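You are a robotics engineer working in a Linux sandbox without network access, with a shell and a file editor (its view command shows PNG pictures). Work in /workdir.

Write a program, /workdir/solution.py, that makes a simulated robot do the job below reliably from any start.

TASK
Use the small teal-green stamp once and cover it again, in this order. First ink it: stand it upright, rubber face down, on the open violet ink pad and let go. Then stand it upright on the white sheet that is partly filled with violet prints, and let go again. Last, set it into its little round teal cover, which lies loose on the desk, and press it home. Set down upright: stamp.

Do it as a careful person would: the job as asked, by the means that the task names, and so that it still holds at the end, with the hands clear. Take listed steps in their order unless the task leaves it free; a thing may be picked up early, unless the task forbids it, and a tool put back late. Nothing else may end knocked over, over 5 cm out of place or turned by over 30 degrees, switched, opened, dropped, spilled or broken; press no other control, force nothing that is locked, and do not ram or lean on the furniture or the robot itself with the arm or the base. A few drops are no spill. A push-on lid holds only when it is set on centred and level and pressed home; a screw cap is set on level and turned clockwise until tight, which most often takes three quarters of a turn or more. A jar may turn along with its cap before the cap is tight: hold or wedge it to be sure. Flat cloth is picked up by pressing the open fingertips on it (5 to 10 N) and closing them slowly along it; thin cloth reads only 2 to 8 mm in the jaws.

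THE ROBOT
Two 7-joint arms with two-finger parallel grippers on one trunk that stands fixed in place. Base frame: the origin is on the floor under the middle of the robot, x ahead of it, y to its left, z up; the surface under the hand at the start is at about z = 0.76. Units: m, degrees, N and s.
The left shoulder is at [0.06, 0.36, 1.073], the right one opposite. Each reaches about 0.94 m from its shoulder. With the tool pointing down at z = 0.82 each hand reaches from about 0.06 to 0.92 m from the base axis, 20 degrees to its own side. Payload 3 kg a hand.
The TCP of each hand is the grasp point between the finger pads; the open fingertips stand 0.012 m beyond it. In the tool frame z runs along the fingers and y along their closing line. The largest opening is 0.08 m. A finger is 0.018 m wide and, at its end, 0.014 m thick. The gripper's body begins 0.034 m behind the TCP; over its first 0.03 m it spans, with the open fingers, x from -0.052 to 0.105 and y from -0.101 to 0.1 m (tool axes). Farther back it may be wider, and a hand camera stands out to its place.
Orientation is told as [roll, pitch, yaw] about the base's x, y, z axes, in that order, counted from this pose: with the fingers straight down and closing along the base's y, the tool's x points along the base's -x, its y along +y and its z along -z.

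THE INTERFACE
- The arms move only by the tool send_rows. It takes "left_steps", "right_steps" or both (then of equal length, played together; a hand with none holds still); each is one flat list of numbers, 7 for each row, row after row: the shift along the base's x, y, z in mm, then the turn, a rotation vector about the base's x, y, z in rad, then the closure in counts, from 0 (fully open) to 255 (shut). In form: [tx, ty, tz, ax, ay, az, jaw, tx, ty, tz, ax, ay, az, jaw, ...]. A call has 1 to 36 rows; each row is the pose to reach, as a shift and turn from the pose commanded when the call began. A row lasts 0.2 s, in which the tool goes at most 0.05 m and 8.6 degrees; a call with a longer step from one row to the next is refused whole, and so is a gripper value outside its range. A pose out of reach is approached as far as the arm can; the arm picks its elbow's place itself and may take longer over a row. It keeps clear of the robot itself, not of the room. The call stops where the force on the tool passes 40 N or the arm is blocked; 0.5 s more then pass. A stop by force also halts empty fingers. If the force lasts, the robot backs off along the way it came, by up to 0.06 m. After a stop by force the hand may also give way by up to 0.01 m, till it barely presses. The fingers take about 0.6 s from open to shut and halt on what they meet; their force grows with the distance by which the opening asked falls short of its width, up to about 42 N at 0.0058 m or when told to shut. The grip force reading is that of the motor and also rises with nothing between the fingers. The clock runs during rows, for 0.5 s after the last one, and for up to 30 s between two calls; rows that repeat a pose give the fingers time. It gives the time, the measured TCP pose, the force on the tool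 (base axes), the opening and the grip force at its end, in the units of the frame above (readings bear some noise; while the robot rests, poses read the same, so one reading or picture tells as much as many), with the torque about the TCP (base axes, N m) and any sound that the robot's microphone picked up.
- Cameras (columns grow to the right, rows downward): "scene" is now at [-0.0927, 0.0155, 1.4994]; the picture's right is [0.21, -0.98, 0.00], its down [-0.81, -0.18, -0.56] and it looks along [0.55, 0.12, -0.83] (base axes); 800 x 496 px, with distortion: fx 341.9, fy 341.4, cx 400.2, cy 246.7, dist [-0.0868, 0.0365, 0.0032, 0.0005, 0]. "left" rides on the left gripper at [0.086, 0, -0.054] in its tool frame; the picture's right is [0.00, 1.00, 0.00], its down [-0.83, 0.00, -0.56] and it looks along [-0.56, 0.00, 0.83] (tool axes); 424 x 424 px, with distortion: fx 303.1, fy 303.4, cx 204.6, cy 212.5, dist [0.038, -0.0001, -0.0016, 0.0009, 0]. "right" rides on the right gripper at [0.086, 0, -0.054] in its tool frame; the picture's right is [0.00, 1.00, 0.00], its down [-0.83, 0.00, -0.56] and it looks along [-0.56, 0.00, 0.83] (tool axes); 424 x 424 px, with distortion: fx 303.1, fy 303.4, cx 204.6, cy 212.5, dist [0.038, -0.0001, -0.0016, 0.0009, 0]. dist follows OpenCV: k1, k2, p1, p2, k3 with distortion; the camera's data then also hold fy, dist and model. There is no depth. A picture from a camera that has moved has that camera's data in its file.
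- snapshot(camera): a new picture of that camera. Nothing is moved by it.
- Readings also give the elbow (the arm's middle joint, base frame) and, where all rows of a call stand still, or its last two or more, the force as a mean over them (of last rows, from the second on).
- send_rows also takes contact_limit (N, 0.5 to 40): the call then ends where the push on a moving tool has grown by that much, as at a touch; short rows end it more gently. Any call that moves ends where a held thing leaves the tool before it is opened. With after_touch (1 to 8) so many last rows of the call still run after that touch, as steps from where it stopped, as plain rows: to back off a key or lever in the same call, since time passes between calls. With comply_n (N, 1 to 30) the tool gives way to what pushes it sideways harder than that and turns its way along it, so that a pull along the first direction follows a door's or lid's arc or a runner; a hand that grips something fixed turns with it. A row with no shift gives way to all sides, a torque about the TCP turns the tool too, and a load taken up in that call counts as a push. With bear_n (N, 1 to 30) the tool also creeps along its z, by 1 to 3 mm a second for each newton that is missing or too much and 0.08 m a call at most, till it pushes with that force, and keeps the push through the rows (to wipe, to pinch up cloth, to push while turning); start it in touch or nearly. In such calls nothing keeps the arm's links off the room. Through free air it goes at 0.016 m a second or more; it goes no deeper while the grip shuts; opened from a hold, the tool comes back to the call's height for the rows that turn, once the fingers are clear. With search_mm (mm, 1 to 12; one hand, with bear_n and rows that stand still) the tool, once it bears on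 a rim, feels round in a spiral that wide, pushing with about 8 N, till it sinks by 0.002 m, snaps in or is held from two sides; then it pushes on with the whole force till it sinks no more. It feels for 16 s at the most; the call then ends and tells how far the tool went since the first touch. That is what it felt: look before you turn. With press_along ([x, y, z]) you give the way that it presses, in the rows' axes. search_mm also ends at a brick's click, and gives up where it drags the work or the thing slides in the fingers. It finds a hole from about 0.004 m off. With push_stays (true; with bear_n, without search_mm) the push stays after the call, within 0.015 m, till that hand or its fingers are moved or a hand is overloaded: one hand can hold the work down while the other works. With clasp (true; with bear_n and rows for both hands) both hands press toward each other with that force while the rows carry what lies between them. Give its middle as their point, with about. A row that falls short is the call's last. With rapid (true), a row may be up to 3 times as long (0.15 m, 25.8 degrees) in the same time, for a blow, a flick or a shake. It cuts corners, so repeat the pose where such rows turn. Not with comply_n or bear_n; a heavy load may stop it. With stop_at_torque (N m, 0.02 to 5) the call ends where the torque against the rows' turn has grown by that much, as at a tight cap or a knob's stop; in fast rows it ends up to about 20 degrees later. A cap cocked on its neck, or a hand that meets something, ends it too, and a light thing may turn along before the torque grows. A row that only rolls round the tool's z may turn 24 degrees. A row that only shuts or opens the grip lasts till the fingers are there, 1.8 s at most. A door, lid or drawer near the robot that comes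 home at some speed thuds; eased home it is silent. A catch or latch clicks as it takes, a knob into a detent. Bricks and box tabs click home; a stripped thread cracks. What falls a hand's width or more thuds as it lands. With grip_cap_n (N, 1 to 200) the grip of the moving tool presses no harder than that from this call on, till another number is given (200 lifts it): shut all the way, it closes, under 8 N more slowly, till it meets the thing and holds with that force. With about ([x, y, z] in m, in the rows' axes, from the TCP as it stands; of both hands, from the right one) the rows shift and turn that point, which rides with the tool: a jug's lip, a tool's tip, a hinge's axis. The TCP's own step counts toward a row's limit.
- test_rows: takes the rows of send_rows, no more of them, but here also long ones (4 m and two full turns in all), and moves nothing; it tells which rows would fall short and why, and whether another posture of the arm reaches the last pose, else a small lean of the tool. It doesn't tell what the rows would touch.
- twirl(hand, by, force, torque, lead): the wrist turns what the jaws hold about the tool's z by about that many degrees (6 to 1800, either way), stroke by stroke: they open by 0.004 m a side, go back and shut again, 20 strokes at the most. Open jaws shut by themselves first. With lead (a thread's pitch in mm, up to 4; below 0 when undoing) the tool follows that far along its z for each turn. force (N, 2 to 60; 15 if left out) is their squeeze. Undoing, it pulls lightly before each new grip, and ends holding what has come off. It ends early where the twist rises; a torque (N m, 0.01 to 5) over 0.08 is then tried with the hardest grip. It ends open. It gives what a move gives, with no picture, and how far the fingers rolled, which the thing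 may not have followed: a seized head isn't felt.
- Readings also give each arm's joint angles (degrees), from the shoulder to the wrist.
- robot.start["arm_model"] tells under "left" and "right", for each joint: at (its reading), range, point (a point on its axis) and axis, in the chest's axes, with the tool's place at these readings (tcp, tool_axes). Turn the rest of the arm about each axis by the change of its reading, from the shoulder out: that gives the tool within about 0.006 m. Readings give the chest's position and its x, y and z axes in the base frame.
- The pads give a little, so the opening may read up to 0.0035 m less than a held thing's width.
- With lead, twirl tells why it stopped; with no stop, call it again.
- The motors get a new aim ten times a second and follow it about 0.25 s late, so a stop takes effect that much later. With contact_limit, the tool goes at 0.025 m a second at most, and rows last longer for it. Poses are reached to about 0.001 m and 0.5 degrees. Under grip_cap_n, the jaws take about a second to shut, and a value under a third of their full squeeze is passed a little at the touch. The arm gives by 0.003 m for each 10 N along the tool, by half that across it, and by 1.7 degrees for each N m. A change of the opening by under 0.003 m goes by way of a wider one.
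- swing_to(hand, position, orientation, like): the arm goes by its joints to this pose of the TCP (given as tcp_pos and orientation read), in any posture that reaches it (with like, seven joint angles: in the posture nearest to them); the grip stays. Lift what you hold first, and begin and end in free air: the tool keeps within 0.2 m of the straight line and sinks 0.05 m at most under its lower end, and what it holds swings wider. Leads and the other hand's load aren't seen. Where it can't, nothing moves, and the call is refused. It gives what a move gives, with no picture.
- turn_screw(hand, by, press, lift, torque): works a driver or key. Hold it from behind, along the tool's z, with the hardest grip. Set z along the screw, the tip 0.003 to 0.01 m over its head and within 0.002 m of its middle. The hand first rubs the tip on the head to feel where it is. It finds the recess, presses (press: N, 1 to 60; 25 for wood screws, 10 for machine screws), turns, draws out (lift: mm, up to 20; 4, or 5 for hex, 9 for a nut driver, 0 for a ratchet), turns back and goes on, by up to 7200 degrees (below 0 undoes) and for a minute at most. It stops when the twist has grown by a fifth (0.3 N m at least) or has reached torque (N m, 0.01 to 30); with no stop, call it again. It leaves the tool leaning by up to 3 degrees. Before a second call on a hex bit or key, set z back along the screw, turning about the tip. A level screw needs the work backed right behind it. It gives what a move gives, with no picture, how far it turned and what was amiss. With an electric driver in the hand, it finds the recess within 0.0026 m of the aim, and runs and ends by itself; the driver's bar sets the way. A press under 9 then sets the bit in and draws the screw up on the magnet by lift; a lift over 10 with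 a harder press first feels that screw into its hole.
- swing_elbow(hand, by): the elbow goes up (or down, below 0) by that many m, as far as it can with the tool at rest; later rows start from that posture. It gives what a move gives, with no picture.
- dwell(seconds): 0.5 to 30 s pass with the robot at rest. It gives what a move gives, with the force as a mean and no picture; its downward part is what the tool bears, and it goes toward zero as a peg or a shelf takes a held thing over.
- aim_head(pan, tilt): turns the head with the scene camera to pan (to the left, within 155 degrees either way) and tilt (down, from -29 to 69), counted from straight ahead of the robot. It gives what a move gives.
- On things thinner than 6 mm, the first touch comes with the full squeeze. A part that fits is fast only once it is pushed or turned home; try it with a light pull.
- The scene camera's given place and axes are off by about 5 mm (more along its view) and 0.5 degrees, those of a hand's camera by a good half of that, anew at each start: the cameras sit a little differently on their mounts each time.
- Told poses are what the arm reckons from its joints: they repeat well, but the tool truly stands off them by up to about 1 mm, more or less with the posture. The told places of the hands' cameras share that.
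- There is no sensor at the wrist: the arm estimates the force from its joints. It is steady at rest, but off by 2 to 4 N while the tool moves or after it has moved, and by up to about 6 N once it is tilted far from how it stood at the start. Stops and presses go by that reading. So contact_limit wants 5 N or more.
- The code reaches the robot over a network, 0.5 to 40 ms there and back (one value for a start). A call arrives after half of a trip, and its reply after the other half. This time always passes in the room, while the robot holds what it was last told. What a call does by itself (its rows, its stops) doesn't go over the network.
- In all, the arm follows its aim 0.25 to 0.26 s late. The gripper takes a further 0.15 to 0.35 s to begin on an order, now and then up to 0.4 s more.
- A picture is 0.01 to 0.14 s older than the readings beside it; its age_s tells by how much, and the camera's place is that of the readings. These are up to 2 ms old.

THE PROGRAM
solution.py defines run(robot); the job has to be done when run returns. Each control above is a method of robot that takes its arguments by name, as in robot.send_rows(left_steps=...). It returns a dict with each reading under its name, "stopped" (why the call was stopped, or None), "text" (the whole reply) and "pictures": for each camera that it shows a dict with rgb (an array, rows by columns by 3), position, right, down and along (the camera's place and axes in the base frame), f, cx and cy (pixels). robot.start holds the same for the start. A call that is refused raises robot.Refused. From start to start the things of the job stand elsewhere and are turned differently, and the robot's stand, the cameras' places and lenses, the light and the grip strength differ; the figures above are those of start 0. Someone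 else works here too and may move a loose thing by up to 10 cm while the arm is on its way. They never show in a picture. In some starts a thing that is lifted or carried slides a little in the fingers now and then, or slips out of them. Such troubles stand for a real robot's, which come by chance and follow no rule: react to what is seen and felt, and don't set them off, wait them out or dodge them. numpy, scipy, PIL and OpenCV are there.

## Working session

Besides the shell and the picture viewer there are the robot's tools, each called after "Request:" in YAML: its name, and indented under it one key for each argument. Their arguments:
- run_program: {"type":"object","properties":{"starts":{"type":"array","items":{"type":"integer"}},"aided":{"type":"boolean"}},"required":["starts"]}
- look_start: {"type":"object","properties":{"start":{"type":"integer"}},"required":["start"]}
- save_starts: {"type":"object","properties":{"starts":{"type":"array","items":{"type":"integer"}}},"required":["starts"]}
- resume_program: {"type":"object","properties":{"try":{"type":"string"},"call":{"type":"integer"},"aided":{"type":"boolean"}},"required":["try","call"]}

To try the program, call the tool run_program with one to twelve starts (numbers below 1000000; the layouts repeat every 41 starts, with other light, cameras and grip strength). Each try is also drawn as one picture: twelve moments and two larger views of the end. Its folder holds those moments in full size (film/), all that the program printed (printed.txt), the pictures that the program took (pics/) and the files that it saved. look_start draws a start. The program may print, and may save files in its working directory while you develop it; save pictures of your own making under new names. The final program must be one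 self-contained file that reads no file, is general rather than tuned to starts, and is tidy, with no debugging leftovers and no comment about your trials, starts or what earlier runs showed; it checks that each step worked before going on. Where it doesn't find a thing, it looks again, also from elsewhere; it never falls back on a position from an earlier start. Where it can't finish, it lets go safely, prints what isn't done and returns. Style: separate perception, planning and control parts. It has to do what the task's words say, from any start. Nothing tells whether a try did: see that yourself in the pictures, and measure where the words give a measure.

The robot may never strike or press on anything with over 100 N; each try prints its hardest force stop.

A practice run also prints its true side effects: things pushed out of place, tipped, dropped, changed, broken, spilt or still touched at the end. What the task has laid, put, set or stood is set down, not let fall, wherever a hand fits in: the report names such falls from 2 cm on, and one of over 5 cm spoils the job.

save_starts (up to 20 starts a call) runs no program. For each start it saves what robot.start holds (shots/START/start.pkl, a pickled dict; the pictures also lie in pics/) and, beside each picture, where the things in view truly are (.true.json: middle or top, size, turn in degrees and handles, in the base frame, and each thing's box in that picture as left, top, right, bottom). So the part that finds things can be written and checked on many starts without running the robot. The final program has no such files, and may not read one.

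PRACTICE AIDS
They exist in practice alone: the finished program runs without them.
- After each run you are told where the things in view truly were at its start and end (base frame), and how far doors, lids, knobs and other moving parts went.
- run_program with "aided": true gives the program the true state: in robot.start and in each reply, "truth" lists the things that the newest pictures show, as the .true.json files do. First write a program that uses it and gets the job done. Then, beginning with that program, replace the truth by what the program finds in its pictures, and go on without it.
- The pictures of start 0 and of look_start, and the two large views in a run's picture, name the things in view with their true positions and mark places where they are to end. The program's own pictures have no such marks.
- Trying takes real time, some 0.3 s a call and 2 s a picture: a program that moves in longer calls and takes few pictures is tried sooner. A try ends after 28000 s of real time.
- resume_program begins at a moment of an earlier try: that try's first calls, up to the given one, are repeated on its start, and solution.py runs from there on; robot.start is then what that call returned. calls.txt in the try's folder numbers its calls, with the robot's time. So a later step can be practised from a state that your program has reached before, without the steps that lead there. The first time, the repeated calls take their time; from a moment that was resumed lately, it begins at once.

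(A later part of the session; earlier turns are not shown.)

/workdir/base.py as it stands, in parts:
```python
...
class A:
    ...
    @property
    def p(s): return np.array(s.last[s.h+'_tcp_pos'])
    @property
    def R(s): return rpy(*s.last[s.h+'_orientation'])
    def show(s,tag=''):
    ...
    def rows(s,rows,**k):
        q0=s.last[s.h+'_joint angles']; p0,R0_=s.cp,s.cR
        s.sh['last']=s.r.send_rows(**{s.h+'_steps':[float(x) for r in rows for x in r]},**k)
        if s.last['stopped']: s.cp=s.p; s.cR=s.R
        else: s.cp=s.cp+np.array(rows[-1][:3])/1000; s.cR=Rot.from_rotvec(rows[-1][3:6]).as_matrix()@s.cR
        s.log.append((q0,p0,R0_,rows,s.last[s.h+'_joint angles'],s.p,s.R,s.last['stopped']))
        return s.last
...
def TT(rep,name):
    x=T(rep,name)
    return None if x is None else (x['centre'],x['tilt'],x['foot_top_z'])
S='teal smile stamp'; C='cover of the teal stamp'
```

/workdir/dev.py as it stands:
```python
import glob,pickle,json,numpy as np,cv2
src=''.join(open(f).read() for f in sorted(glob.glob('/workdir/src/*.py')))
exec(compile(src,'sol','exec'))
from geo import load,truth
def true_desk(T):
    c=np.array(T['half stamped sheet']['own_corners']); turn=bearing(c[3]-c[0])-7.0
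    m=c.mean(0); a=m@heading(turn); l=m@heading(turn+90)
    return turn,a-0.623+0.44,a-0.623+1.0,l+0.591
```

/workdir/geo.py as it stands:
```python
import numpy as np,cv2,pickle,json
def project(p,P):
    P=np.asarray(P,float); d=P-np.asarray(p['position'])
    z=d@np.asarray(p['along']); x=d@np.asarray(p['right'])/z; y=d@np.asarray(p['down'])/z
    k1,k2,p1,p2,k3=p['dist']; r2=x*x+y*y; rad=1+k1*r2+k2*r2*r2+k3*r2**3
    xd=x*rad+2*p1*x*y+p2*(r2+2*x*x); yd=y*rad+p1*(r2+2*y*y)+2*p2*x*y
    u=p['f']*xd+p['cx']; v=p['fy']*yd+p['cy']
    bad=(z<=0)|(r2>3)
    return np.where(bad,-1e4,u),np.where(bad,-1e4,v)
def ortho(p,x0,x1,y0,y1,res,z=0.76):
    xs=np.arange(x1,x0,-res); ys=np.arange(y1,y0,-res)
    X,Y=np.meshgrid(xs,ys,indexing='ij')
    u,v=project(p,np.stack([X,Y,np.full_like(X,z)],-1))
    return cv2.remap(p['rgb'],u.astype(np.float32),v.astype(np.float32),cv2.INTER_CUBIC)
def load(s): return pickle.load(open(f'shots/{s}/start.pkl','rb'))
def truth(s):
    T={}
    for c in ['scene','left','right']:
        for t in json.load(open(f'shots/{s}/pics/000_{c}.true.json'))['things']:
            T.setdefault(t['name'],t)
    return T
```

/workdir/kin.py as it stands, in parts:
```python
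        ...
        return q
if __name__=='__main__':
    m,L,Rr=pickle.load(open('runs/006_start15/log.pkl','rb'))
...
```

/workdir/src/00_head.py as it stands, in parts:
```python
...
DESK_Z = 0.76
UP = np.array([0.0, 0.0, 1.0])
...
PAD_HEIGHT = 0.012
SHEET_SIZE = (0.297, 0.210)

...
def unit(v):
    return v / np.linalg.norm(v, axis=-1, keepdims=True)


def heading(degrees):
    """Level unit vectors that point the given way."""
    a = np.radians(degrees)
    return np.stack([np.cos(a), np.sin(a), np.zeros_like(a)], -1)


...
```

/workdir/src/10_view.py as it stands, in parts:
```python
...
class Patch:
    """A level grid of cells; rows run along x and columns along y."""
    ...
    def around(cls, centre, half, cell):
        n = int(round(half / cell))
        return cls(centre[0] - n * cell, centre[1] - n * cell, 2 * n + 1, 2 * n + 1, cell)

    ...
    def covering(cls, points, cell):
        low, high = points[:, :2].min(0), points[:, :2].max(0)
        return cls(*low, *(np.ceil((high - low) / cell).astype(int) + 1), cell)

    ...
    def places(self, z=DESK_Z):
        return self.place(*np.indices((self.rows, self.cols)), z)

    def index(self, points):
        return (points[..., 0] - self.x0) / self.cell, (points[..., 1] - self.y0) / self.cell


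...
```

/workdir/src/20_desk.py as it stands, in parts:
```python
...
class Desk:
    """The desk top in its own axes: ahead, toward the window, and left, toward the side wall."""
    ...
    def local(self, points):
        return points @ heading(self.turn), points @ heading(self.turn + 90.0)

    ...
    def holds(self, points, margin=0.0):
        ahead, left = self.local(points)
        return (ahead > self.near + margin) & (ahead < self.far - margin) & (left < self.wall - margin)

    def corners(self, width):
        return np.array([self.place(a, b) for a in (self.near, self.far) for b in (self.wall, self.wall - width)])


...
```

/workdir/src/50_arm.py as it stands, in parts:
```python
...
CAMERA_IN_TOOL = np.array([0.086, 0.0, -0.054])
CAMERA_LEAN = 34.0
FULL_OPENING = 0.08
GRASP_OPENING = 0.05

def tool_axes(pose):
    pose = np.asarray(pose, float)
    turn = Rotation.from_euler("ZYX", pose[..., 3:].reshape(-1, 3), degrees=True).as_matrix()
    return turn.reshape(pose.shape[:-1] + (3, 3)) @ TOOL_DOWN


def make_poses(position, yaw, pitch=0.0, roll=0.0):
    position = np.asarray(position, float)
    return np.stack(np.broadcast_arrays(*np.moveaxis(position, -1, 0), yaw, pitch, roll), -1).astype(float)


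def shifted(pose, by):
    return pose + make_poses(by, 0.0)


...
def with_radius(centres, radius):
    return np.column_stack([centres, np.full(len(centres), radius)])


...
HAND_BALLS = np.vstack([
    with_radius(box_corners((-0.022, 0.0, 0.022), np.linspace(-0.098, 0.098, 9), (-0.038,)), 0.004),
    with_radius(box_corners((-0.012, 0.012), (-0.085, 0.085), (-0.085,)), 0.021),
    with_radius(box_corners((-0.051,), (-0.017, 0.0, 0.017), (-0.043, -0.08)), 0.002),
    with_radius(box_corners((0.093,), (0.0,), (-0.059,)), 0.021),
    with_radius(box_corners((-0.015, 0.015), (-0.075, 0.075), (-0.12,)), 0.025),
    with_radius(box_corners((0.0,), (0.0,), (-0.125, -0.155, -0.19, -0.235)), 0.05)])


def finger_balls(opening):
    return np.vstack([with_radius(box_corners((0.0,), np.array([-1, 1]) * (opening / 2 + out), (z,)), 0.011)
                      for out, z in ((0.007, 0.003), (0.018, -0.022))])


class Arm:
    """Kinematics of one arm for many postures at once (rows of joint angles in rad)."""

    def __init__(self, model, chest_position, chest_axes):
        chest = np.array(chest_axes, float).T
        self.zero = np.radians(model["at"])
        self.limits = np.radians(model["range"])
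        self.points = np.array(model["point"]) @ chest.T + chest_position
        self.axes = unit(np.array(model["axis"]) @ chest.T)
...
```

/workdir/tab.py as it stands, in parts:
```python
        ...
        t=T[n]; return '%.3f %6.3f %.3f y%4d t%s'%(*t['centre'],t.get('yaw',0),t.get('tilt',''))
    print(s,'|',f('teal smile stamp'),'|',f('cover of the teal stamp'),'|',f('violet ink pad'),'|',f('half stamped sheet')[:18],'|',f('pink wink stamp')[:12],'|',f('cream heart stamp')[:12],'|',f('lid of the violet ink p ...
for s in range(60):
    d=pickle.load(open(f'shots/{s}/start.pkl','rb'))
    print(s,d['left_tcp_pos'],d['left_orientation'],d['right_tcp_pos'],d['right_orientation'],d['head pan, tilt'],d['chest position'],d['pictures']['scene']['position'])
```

```bash
cd /workdir && python3 - <<'E'
import re
s=open('src/50_arm.py').read()
i=s.index('class Arm:')
s=s[:i]+'''def cross_matrix(v):
    return np.cross(np.eye(3), v)


class Arm:
    """Kinematics of one arm for many postures at once (rows of joint angles in rad)."""

    def __init__(self, model, chest_position, chest_axes):
        chest = np.array(chest_axes, float).T
        self.zero = np.radians(model["at"])
        self.limits = np.radians(model["range"])
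        self.limits[3, 0] = np.radians(LEAST_ELBOW_BEND)
        self.points = np.array(model["point"]) @ chest.T + chest_position
        self.axes = unit(np.array(model["axis"]) @ chest.T)
        self.tcp = chest @ model["tcp"] + chest_position
        self.tool = Rotation.from_matrix(chest @ np.array(model["tool_axes"]).T).as_matrix()
        self.shoulder = self.points[0]
        self.side = np.sign(self.shoulder[1])
        self.forearm_sign = np.sign(self.axes[4] @ (self.points[4] - self.points[3]))
        self.crosses = [(cross_matrix(axis), cross_matrix(axis) @ cross_matrix(axis)) for axis in self.axes]

    def forward(self, q):
        """TCP, tool axes, and a point on each joint's axis with that axis."""
        turn, shift = np.tile(np.eye(3), (len(q), 1, 1)), np.zeros((len(q), 3))
        points, axes = [], []
        for point, axis, (once, twice), angle in zip(self.points, self.axes, self.crosses, (q - self.zero).T):
            points.append(turn @ point + shift)
            axes.append(turn @ axis)
            angle = angle[:, None, None]
            turn = turn @ (np.eye(3) + np.sin(angle) * once + (1 - np.cos(angle)) * twice)
            shift = points[-1] - turn @ point
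        return turn @ self.tcp + shift, turn @ self.tool, np.stack(points, 1), np.stack(axes, 1)

    def follow(self, q, poses, steps=2):
        """The nearest postures that give the poses, as the robot picks them, with their frames and misses."""
        wanted = tool_axes(poses)
        for step in range(steps + 1):
            frames = tcp, tool, points, axes = self.forward(q)
            twist = 0.5 * np.cross(tool, wanted, axis=1).sum(2)
            miss = np.hstack([poses[:, :3] - tcp, twist])
            if step == steps:
                return q, frames, np.linalg.norm(miss[:, :3], axis=1) + 0.1 * np.linalg.norm(twist, axis=1)
            jacobian = np.concatenate([np.cross(axes, tcp[:, None] - points), axes], 2)
            normal = jacobian.transpose(0, 2, 1) @ jacobian + 2e-5 * np.eye(6)
            change = (jacobian @ np.linalg.solve(normal, miss[..., None]))[..., 0]
            q = np.clip(q + np.clip(change, -0.4, 0.4), *self.limits.T)

    def slack(self, q):
        """How many degrees each posture is from the nearest end of a joint's range."""
        return np.degrees(np.minimum(q - self.limits[:, 0], self.limits[:, 1] - q).min(1))

    def balls(self, frames, tip_balls):
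        """Centres and radii of balls that enclose the arm; those of tip_balls come first."""
        tcp, tool, points, axes = frames
        own = np.vstack([tip_balls, HAND_BALLS])
        back, inward = -self.forearm_sign * axes[:, None, 4], -self.side * axes[:, None, 5]
        centres = [tcp[:, None] + own[:, :3] @ tool.transpose(0, 2, 1),
                   points[:, None, 4] + FOREARM_BALLS[:, :1] * back + FOREARM_BALLS[:, 1:2] * inward,
                   points[:, None, 3] + ELBOW_BALLS[:, :1] * axes[:, None, 3]]
        return np.concatenate(centres, 1), np.concatenate([own[:, -1], FOREARM_BALLS[:, -1], ELBOW_BALLS[:, -1]])


'''
s=s.replace('''(-0.125, -0.155, -0.19, -0.235)), 0.05)])
''','''(-0.125, -0.155, -0.19, -0.22, -0.25)), 0.05)])
# Balls (back from the wrist, toward the trunk, radius) and (along the elbow's axis, radius).
FOREARM_BALLS = np.array([(0, -0.005, 0.052), (0, 0.04, 0.055), (0, 0.085, 0.05), (0.07, 0.09, 0.042),
                          (0.14, 0.06, 0.048), (0.2, 0.02, 0.06), (0.26, 0, 0.06), (0.32, 0, 0.06)])
ELBOW_BALLS = np.array([(-0.06, 0.062), (0.06, 0.062)])
''')
s=s.replace("CAMERA_LEAN = 34.0\n","CAMERA_LEAN = 34.0\nLEAST_ELBOW_BEND = 22.0\n")
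open('src/50_arm.py','w').write(s)
E
cat > src/60_plan.py <<'E'
# ----------------------------------------------------------------------------
# Planning: clear paths
# A path is an array of poses, joined by straight lines.
# ----------------------------------------------------------------------------
LOW_THINGS = 0.013          # anything flat may lie anywhere on the desk, up to this height
WALL_DOUBT = 0.012
AMPLE_MARGIN = 0.04
CRUISE_HEIGHT = 0.10
HOVER = 0.055
GRASP_HEIGHT = 0.030
CARRY_HEIGHTS = (0.026, 0.062)
YAWS = np.arange(-270.0, 271.0, 15.0)
GRASP_PITCHES = np.array([0.0, -18.0, 18.0, 32.0, 44.0])


class Obstacles:
    """The desk with its walls, and a map of the heights of the tall things on it."""

    def __init__(self, desk, patch=None, heights=None):
        self.desk = desk
        self.patch = patch or Patch.covering(desk.corners(SURVEY_WIDTH), 0.004)
        self.heights = np.zeros((self.patch.rows, self.patch.cols)) if heights is None else heights
        if self.heights.any():
            cells, nearest = ndimage.distance_transform_edt(self.heights == 0, return_indices=True)
            self.distance, self.top = cells * self.patch.cell, DESK_Z + self.heights[tuple(nearest)]
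        else:
            self.distance, self.top = np.ones_like(self.heights), self.heights

    def changed(self, place, radius, height):
        """The same with another height inside a circle."""
        inside = np.linalg.norm(self.patch.places()[..., :2] - place[:2], axis=-1) < radius
        return Obstacles(self.desk, self.patch, np.where(inside, height, self.heights))

    def to_tall_things(self, points):
        row, col = (np.clip(np.round(i).astype(int), 0, n - 1)
                    for i, n in zip(self.patch.index(points), self.heights.shape))
        return np.hypot(self.distance[row, col], np.maximum(points[..., 2] - self.top[row, col], 0))

    def margin(self, centres, radii, tips):
        """Free room around sets of balls. The first few, the tips, may come down to the desk."""
        walls = self.desk.room(centres) - radii - WALL_DOUBT
        things = 2.5 * (self.to_tall_things(centres) - radii)
        floor = 3.0 * (centres[..., 2] - radii - DESK_Z - LOW_THINGS)[:, tips:]
        return np.minimum(np.minimum(walls, things).min(1), floor.min(1))


def leg_lengths(paths):
    """How long each straight piece takes, in full-speed rows."""
    legs = np.diff(paths, axis=-2)
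    return np.maximum(np.linalg.norm(legs[..., :3], axis=-1) / 0.04, np.linalg.norm(legs[..., 3:], axis=-1) / 8.0)


def as_paths(*poses):
    return np.stack(np.broadcast_arrays(*poses), -2)


def placed(poses, position):
    return np.concatenate([np.broadcast_to(position, poses[..., :3].shape), poses[..., 3:]], -1)


def raised(poses, z):
    return shifted(poses, np.maximum(z - poses[..., 2:3], 0) * UP)


def risk(margin):
    return np.where(margin > 0, 60 * (1 - np.minimum(margin / AMPLE_MARGIN, 1)) ** 2, np.inf)


def all_turns(pitches):
    """Every yaw with every pitch, as poses at the origin."""
    return make_poses(np.zeros(3), YAWS[:, None], np.asarray(pitches)).reshape(-1, 6)


@dataclass(frozen=True)
class Carry:
    """How to bring the upright stamp from one place to another."""
    approach: np.ndarray        # path that ends over the grasp
    transfer: np.ndarray        # path of the lifted stamp
    cost: float


class Planner:
    """Chooses paths for one arm, as it stands, by following them with a model of the arm."""

    def __init__(self, arm, joints, pose, opening, obstacles):
        self.arm, self.joints, self.pose, self.obstacles = arm, joints, pose, obstacles
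        self.fingers = finger_balls(opening)

    def margins(self, q, frames, tips, obstacles):
        room = obstacles.margin(*self.arm.balls(frames, tips), len(tips))
        return np.minimum(room, AMPLE_MARGIN * (self.arm.slack(q) - 1) / 12)

    def trace(self, q, paths, tips, obstacles):
        """The postures at the ends of paths, and the margins on the way and at the ends.

        A path that begins in a tight spot is judged by how much tighter it gets.
        """
        q = np.broadcast_to(q, (len(paths), 7)).copy()
        last = self.margins(q, self.arm.forward(q), tips, obstacles)
        credit, least = np.maximum(0.004 - last, 0), np.full(len(q), AMPLE_MARGIN)
        live = np.ones(len(q), bool)
        for begin, end, length in zip(paths[:, :-1].swapaxes(0, 1), paths[:, 1:].swapaxes(0, 1), leg_lengths(paths).T):
            count = np.ceil(1.4 * length)
            for step in range(1, int(count.max(initial=0)) + 1):
                on = np.flatnonzero(live & (step <= count))
                if len(on):
                    poses = begin[on] + (step / count[on])[:, None] * (end - begin)[on]
                    q[on], frames, miss = self.arm.follow(q[on], poses)
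                    live[on] = miss < 0.002
                    last[on] = self.margins(q[on], frames, tips, obstacles)
                    least[on] = np.minimum(least[on], last[on] + credit[on])
        return q, np.where(live, least, -1), np.where(live, last, -1)

    def ways(self, goals):
        """Paths to the goals: over the top, then by way of roomy places where the hand can turn."""
        desk = self.obstacles.desk
        start = np.broadcast_to(self.pose, goals.shape)
        first, last = raised(start, DESK_Z + CRUISE_HEIGHT), raised(goals, DESK_Z + CRUISE_HEIGHT)
        yield as_paths(start, first, first, last, last, goals)
        ahead, left = desk.local(self.pose[:3])
        aside = min(left, desk.wall - 0.3)
        for one, two in (((ahead, aside),) * 2, ((desk.near + 0.15, aside),) * 2,
                         ((desk.near - 0.2, left), (desk.near - 0.15, aside))):
            one, two = (desk.place(*place, max(first[0, 2], DESK_Z + 0.2)) for place in (one, two))
            yield as_paths(start, first, placed(start, one), placed(goals, two), last, goals)
            yield as_paths(start, first, placed(start, one), placed(start, two), last, goals)

    def reach(self, goals):
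        """For each goal the best path, the posture at its end and its cost."""
        paths, q = np.zeros((len(goals), 6, 6)), np.zeros((len(goals), 7))
        cost, at_goal = np.full(len(goals), np.inf), None
        for way in self.ways(goals):
            length = leg_lengths(way).sum(1)
            on = np.arange(len(goals)) if at_goal is None else np.flatnonzero(length + risk(at_goal) < cost - 2)
            if len(on):
                ends, least, last = self.trace(self.joints, way[on], self.fingers, self.obstacles)
                at_goal = last if at_goal is None else at_goal
                better = length[on] + risk(least) < cost[on]
                on = on[better]
                paths[on], q[on], cost[on] = way[on], ends[better], length[on] + risk(least[better])
        return paths, q, cost

    def route(self, goals, dislike=0.0):
        """The path to the best of some goals, or None."""
        paths, _, cost = self.reach(goals)
        cost = cost + dislike
        return paths[np.argmin(cost)] if np.isfinite(cost).any() else None

    def route_to_view(self, point, distance, lean=10.0, yaw=None):
        """A path to a pose whose camera sees the point, about so many degrees off the vertical."""
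        turns = all_turns(CAMERA_LEAN - lean - np.array([0.0, 12.0, 24.0]))
        along = np.array([-np.sin(np.radians(CAMERA_LEAN)), 0, np.cos(np.radians(CAMERA_LEAN))])
        goals = shifted(turns, point - tool_axes(turns) @ (CAMERA_IN_TOOL + distance * along))
        dislike = CAMERA_LEAN - lean - goals[:, 4]
        off = np.abs(goals[:, 3] - (self.pose[3] if yaw is None else yaw))
        near = off <= 200
        return self.route(goals[near], (dislike + (0 if yaw is None else 0.5 * off))[near])

    def stances(self, foot, turns, around):
        """Approach paths, postures and costs of holding a stamp that stands at foot."""
        grasps = shifted(turns, foot + GRASP_HEIGHT * UP)
        hovers = shifted(grasps, HOVER * UP)
        paths, q, cost = self.reach(hovers)
        on = np.isfinite(cost)
        q[on], least, _ = self.trace(q[on], as_paths(hovers, grasps)[on], finger_balls(GRASP_OPENING), around)
        cost[on] += risk(least)
        return paths, q, cost

    def transfers(self, q, grasps, ends, around):
        """For each pair of grasp and end pose the best way between them, and its cost.

        The stamp stays low and over the desk where it can, so that little comes of a slip.
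        """
        across = np.cross(UP, unit(ends[0, :3] - grasps[0, :3] + 1e-6))
        detours = np.array([(share, aside) for share in (0.25, 0.5, 0.75)
                            for aside in (0.0, -0.05, 0.05, -0.1, 0.1, -0.16, 0.16)])
        pair = np.repeat(np.arange(len(grasps)), len(detours))
        share, aside = np.tile(detours, (len(grasps), 1)).T[..., None]
        middles = shifted(grasps[pair] + share * (ends - grasps)[pair], aside * across)
        tips = np.vstack([finger_balls(0.02), held_stamp_balls(grasps[0])])
        for height in CARRY_HEIGHTS:
            lifted = raised(as_paths(grasps[pair], middles, ends[pair]), DESK_Z + height + GRASP_HEIGHT)
            paths = np.concatenate([grasps[pair, None], lifted, ends[pair, None]], 1)
            _, least, _ = self.trace(q[pair], paths, tips, around)
            cost = leg_lengths(paths).sum(1) + risk(least) + 40 * ~around.desk.holds(middles[:, :3], 0.05)
            if np.isfinite(cost).any():
                break
        best = np.argmin(cost.reshape(len(grasps), -1), 1) + len(detours) * np.arange(len(grasps))
        return lifted[best], cost[best] + 1000 * (height - CARRY_HEIGHTS[0])

    def carry(self, foot, goal, around):
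        """The best way to bring the stamp from foot to goal, or None. Around leaves the stamp out."""
        best = None
        for pitch in GRASP_PITCHES:
            dislike = 0.5 * abs(pitch)
            if best and best.cost - leg_lengths(best.approach).sum() - leg_lengths(best.transfer).sum() < dislike:
                break
            turns = all_turns([pitch])
            approaches, q, pick_cost = self.stances(foot, turns, around)
            if not np.isfinite(pick_cost).any():
                continue
            ways, _, place_cost = self.stances(goal, turns, around)
            place_cost = place_cost - leg_lengths(ways).sum(1)
            guess = pick_cost[:, None] + place_cost + np.abs(YAWS[:, None] - YAWS) / 8.0
            pick, place = np.unravel_index(np.argsort(guess, None)[:min(16, np.isfinite(guess).sum())], guess.shape)
            if len(pick):
                grasps, ends = (shifted(turns[i], p + GRASP_HEIGHT * UP) for i, p in ((pick, foot), (place, goal)))
                transfers, cost = self.transfers(q[pick], grasps, ends, around)
                cost = cost + pick_cost[pick] + place_cost[place] + dislike
                i = np.argmin(cost)
                if cost[i] < (best.cost if best else np.inf):
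                    best = Carry(approaches[pick[i]], transfers[i], cost[i])
        return best


def held_stamp_balls(grasp):
    return with_radius(np.outer([-0.022, -0.008], UP @ tool_axes(grasp)), 0.013)


E
sed -i 's/^SHEET_SIZE = (0.297, 0.210)/SHEET_SIZE = (0.297, 0.210)\nSURVEY_WIDTH = 1.0/' src/00_head.py
cat > t4.py <<'E'
from dev import *
import time,sys
def setup(s,hand='left'):
    d=load(s); T=truth(s)
    t,n,f,w=true_desk(T); desk=Desk(t,n,f,w)
    ob=Obstacles(desk)
    m=np.array(T['half stamped sheet']['centre'])
    for a,l in ((0.015,0.126),(0.048,0.132)): ob=ob.changed(m+a*heading(t)+l*heading(t+90),0.016,0.045)
    arm=Arm(d['arm_model'][hand],d['chest position'],d['chest axes'])
    o=d[hand+'_orientation']
    return d,T,desk,ob,arm,np.radians(d[hand+'_joint angles']),np.array([*d[hand+'_tcp_pos'],o[2],o[1],o[0]])
def go(P,path,tips=None):
    q,least,_=P.trace(P.joints,path[None],P.fingers,P.obstacles)
    P.joints,P.pose=q[0],path[-1]; return least[0]
np.set_printoptions(precision=3,suppress=True,linewidth=200)
if __name__=='__main__':
  for s in map(int,sys.argv[1:]):
    d,T,desk,ob,arm,q,pose=setup(s)
    foot=lambda n:np.array([*T[n]['centre'][:2],T[n].get('foot_top_z',[.76,.76])[1 if 'pad' in n else 0]])
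    st=foot('teal smile stamp')
    P=Planner(arm,q,pose,0.08,ob.changed(st,0.014,0.04)); t0=time.time(); out=''
    for k in range(5):
        r=P.route_to_view(desk.place(desk.near+0.27,desk.wall-0.18-0.11*k),0.42)
        out+=' none' if r is None else ' (%d %d %d)'%(r[-1,3],r[-1,4],1000*go(P,r))
    print(s,out,'%.1fs'%(time.time()-t0),end=' ')
    for n in ('violet ink pad','half stamped sheet','cover of the teal stamp'):
        t0=time.time(); P.obstacles=ob.changed(st,0.014,st[2]-.72)
        c=P.carry(st,foot(n),ob)
        if c is None: print('| NONE',end=' '); continue
        m=go(P,c.approach); P.obstacles=ob; m2=go(P,np.vstack([P.pose[None],c.transfer,shifted(c.transfer[-1],0.03*UP)[None]]))
        print('| p%d y%d>%d z%.2f m%d %d c%d %.1fs'%(c.transfer[0,4],c.transfer[0,3],c.transfer[-1,3],c.transfer[0,2],m*1000,m2*1000,c.cost,time.time()-t0),end=' ')
        st=foot(n)
    print()
E
time python3 t4.py $(seq 0 40)
```

```text
0  (-30 24 40) (-60 24 40) (-105 24 40) (-150 24 37) none 0.2s | p18 y-105>-30 z0.82 m40 40 c27 0.6s | p0 y-30>-30 z0.82 m40 2 c12 0.2s | p0 y-30>0 z0.82 m40 0 c7 0.2s 
1  (-60 24 31) (-90 24 40) (-135 24 40) (-210 24 40) none 0.3s | p0 y-105>-105 z0.82 m40 40 c19 0.2s | p-18 y-105>-60 z0.82 m40 -7 c18 0.4s | p-18 y-60>-60 z0.82 m40 19 c19 0.2s 
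2  (15 24 30) (0 24 40) (15 24 40) (45 24 40) (15 0 40) 0.4s | p0 y-45>-45 z0.82 m40 40 c18 0.3s | p0 y-45>-45 z0.82 m40 26 c7 0.2s | p0 y-45>45 z0.82 m40 40 c14 0.2s 
3  (15 24 29) (0 24 40) (-15 24 40) (-30 24 40) (-45 24 40) 0.4s | p0 y120>120 z0.82 m38 38 c30 0.2s | p0 y120>75 z0.82 m40 40 c8 0.2s | p0 y75>45 z0.82 m40 40 c9 0.2s 
4  (75 24 35) (90 24 40) (45 0 40) (15 0 40) (-15 0 35) 0.3s | p0 y-165>-165 z0.82 m40 40 c24 0.3s | p18 y-165>-165 z0.82 m40 19 c21 0.4s | p32 y-180>-210 z0.82 m40 34 c29 0.2s 
5  (75 24 35) (75 24 40) (90 24 40) (15 0 37) (0 0 40) 0.3s | p0 y-15>-15 z0.82 m40 40 c15 0.2s | p0 y-15>30 z0.82 m40 40 c7 0.2s | p44 y105>150 z0.82 m40 -5 c71 0.5s 
6  (0 24 40) (-15 24 40) (30 24 33) (60 24 40) (15 0 40) 0.2s | p0 y-45>-45 z0.82 m40 40 c13 0.2s | p0 y-45>-45 z0.82 m40 7 c6 0.2s | p0 y-45>-45 z0.82 m40 -5 c12 0.4s 
7  (0 24 40) (-15 24 40) (30 24 33) (60 24 40) (15 0 40) 0.2s | p0 y75>75 z0.82 m40 40 c18 0.2s | p0 y75>60 z0.82 m40 13 c10 0.2s | p0 y60>45 z0.82 m40 -7 c7 0.2s 
8  (60 24 31) (45 24 40) (30 24 40) (60 24 40) (15 0 40) 0.3s | p0 y-45>-45 z0.82 m40 40 c21 0.2s | p0 y-45>-45 z0.82 m40 13 c6 0.2s | p0 y-30>75 z0.82 m40 -3 c18 0.2s 
9  (75 24 35) (90 24 40) (45 0 40) (15 0 40) (-15 0 37) 0.2s | p0 y-120>-120 z0.82 m40 40 c18 0.2s | p18 y-120>-165 z0.82 m40 40 c18 0.4s | p32 y-165>-195 z0.82 m40 21 c28 0.2s 
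10  (-30 24 40) (-60 24 40) (-105 24 40) (-150 24 38) none 0.3s | p18 y-105>-105 z0.82 m40 40 c20 0.2s | p0 y-45>-45 z0.82 m40 0 c17 0.2s | p-18 y-45>0 z0.82 m40 36 c23 0.5s 
11  (-60 24 40) (-90 24 40) (-135 24 40) (-210 24 40) none 0.2s | p-18 y90>45 z0.82 m15 15 c123 0.5s | p-18 y45>15 z0.82 m40 40 c16 0.7s | p-18 y15>15 z0.82 m40 30 c21 0.2s 
12  (30 24 30) (15 24 40) (30 24 40) (60 24 40) (15 0 40) 0.3s | p0 y-15>-15 z0.82 m40 40 c19 0.2s | p0 y-15>-15 z0.82 m40 8 c10 0.2s | p0 y-15>-15 z0.82 m40 35 c11 0.3s 
13  (0 24 40) (-15 24 40) (30 24 33) (60 24 40) (15 0 40) 0.2s | p0 y45>45 z0.82 m40 40 c21 0.3s | p0 y45>45 z0.82 m40 40 c6 0.2s | p-18 y45>15 z0.82 m40 32 c23 0.5s 
14  (-45 24 40) (-75 24 40) (-120 24 40) (-165 24 40) none 0.2s | p0 y-105>-105 z0.82 m36 36 c18 0.2s | p0 y-105>-105 z0.82 m40 13 c9 0.2s | p-18 y-75>-45 z0.82 m40 40 c27 0.4s 
15  (30 24 40) (45 24 40) (60 24 40) (90 24 27) (15 0 33) 0.4s | p0 y-45>-45 z0.82 m40 40 c21 0.2s | p0 y-45>-45 z0.82 m40 -3 c10 0.2s | p0 y-45>-45 z0.82 m40 27 c6 0.2s 
16  (15 24 30) (0 24 40) (30 24 40) (60 24 40) (15 0 40) 0.4s | p0 y90>90 z0.82 m40 40 c20 0.2s | p0 y90>60 z0.82 m40 -3 c12 0.2s | p44 y60>105 z0.82 m40 40 c43 0.8s 
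17  none (75 24 0) (60 24 40) (75 24 40) (15 0 40) 0.6s | p0 y90>90 z0.82 m40 40 c20 0.2s | p0 y90>75 z0.82 m40 -5 c10 0.2s | p0 y75>75 z0.82 m40 9 c10 0.2s 
18  (15 24 32) (0 24 40) (30 24 40) (60 24 40) (15 0 40) 0.4s | p0 y105>90 z0.82 m40 40 c21 0.2s | p0 y90>45 z0.82 m40 39 c10 0.2s | p-18 y45>15 z0.82 m40 1 c21 0.8s 
19  (30 24 40) (45 24 40) (60 24 40) (90 24 28) (0 0 39) 0.4s | p0 y-45>-45 z0.82 m40 40 c15 0.2s | p0 y-45>-45 z0.82 m40 0 c11 0.2s | p-18 y-45>-45 z0.82 m40 40 c23 0.4s 
20  (0 24 40) (-15 24 40) (45 24 40) (60 24 40) (15 0 40) 0.2s | p0 y-45>-45 z0.82 m40 40 c14 0.2s | p0 y-45>-45 z0.82 m40 36 c7 0.2s | p0 y-45>-45 z0.82 m40 -3 c10 0.2s 
21  (-45 24 40) (-75 24 38) (-120 24 40) (-165 24 40) none 0.3s | p0 y75>75 z0.82 m40 40 c33 0.3s | p0 y75>60 z0.82 m40 8 c11 0.2s | p0 y60>60 z0.82 m40 0 c12 0.2s 
22  (0 24 40) (-15 24 40) (30 24 33) (60 24 40) (15 0 40) 0.2s | p0 y-45>-45 z0.82 m40 40 c14 0.4s | p0 y-45>-30 z0.82 m40 -5 c11 0.2s | p0 y-30>15 z0.82 m40 17 c8 0.1s 
23  (30 24 40) (45 24 40) (60 24 40) (90 24 27) (15 0 34) 0.3s | p0 y75>75 z0.82 m40 40 c18 0.2s | p0 y75>60 z0.82 m40 40 c6 0.2s | p-18 y60>15 z0.82 m40 18 c21 0.5s 
24  (-60 24 40) (-90 24 40) (-135 24 40) (-210 24 40) none 0.3s | p0 y-120>-90 z0.82 m37 36 c18 0.2s | p-18 y-90>-60 z0.82 m40 19 c21 0.4s | p-18 y-60>-15 z0.82 m40 13 c18 0.2s 
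25  (15 24 32) (0 24 40) (30 24 40) (60 24 40) (15 0 40) 0.4s | p0 y90>75 z0.82 m40 40 c20 0.2s | p0 y75>60 z0.82 m40 0 c9 0.4s | p0 y60>60 z0.82 m40 17 c12 0.2s 
26  (30 24 40) (45 24 40) (75 24 40) (30 0 40) (0 0 40) 0.2s | p0 y75>75 z0.82 m40 40 c15 0.2s | p0 y75>60 z0.82 m40 26 c6 0.2s | NONE 
27  (60 24 31) (45 24 40) (60 24 40) (90 24 23) (15 0 34) 0.4s | p-18 y75>45 z0.82 m35 35 c34 0.5s | p0 y45>45 z0.82 m40 40 c10 0.2s | p0 y45>45 z0.82 m40 8 c10 0.2s 
28  (75 24 35) (90 24 40) (45 0 40) (15 0 40) (-15 0 34) 0.2s | p0 y75>75 z0.82 m40 40 c16 0.2s | p-18 y60>15 z0.82 m40 10 c19 0.5s | NONE 
29  (30 24 33) (45 24 40) (75 24 40) (30 0 40) (0 0 40) 0.2s | p0 y-15>-15 z0.82 m40 40 c14 0.2s | p0 y-15>-15 z0.82 m40 29 c7 0.2s | p0 y-15>-15 z0.82 m40 40 c8 0.2s 
30  (30 24 40) (45 24 40) (75 24 40) (30 0 40) (0 0 40) 0.2s | p0 y-45>-45 z0.82 m40 40 c17 0.2s | p0 y-45>-45 z0.82 m40 13 c11 0.2s | p0 y-45>-45 z0.82 m40 26 c8 0.2s 
31  (-60 24 40) (-90 24 40) (-135 24 40) (-210 24 40) none 0.3s | p0 y-135>-105 z0.82 m40 40 c14 0.2s | p-18 y-105>-60 z0.82 m40 13 c19 0.4s | p-18 y-60>-60 z0.82 m40 10 c23 0.2s 
32  (75 24 34) (90 24 40) (45 0 40) (15 0 40) (-15 0 36) 0.2s | p32 y-150>-195 z0.82 m23 23 c71 1.3s | p18 y-195>-195 z0.82 m40 40 c20 0.4s | p18 y-195>-195 z0.82 m40 40 c19 0.3s 
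33  (-60 24 40) (-90 24 40) (-135 24 40) (-210 24 40) none 0.2s | p18 y-165>-135 z0.82 m40 40 c22 0.2s | p18 y-135>-165 z0.82 m40 10 c18 0.4s | p18 y-165>-210 z0.82 m40 2 c18 0.1s 
34  (30 24 35) (45 24 40) (75 24 40) (30 0 40) (0 0 40) 0.2s | p0 y-45>-45 z0.82 m40 40 c14 0.2s | p0 y-45>-30 z0.82 m40 -7 c11 0.2s | NONE 
35  (75 24 35) (90 24 40) (45 0 40) (15 0 40) (-15 0 34) 0.2s | p44 y-135>-135 z0.82 m23 23 c77 0.3s | p18 y-135>-165 z0.82 m40 40 c20 0.4s | p18 y-165>-165 z0.82 m40 40 c20 0.2s 
36  (75 24 28) (90 24 40) (45 0 40) (15 0 40) (-15 0 35) 0.2s | p44 y-150>-195 z0.82 m40 40 c56 0.9s | p18 y-195>-195 z0.82 m40 8 c18 0.4s | p18 y-195>-195 z0.82 m40 8 c19 0.2s 
37  (30 24 37) (45 24 40) (75 24 40) (30 0 40) (0 0 40) 0.2s | p0 y-45>-45 z0.82 m40 40 c22 0.2s | p0 y-45>-45 z0.82 m40 0 c11 0.1s | p0 y-45>-45 z0.82 m40 13 c11 0.2s 
38  (30 24 29) (45 24 40) (60 24 40) (90 24 26) (0 0 38) 0.5s | p0 y75>75 z0.82 m40 40 c14 0.2s | p0 y75>60 z0.82 m40 40 c6 0.2s | p0 y60>60 z0.82 m40 -5 c9 0.2s 
39  (30 24 40) (45 24 40) (75 24 40) (30 0 40) (0 0 40) 0.2s | p0 y-60>-60 z0.82 m40 40 c14 0.2s | p0 y-60>-60 z0.82 m40 8 c8 0.2s | p0 y-60>-60 z0.82 m40 34 c12 0.2s 
40  (15 24 40) (0 24 40) (30 24 40) (60 24 40) (15 0 40) 0.3s | p0 y-45>-45 z0.82 m40 40 c14 0.2s | p0 y-45>-45 z0.82 m40 -3 c6 0.2s | p0 y-45>-45 z0.82 m40 7 c11 0.2s 
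real	0m46.010s
user	0m45.389s
sys	0m0.252s
```

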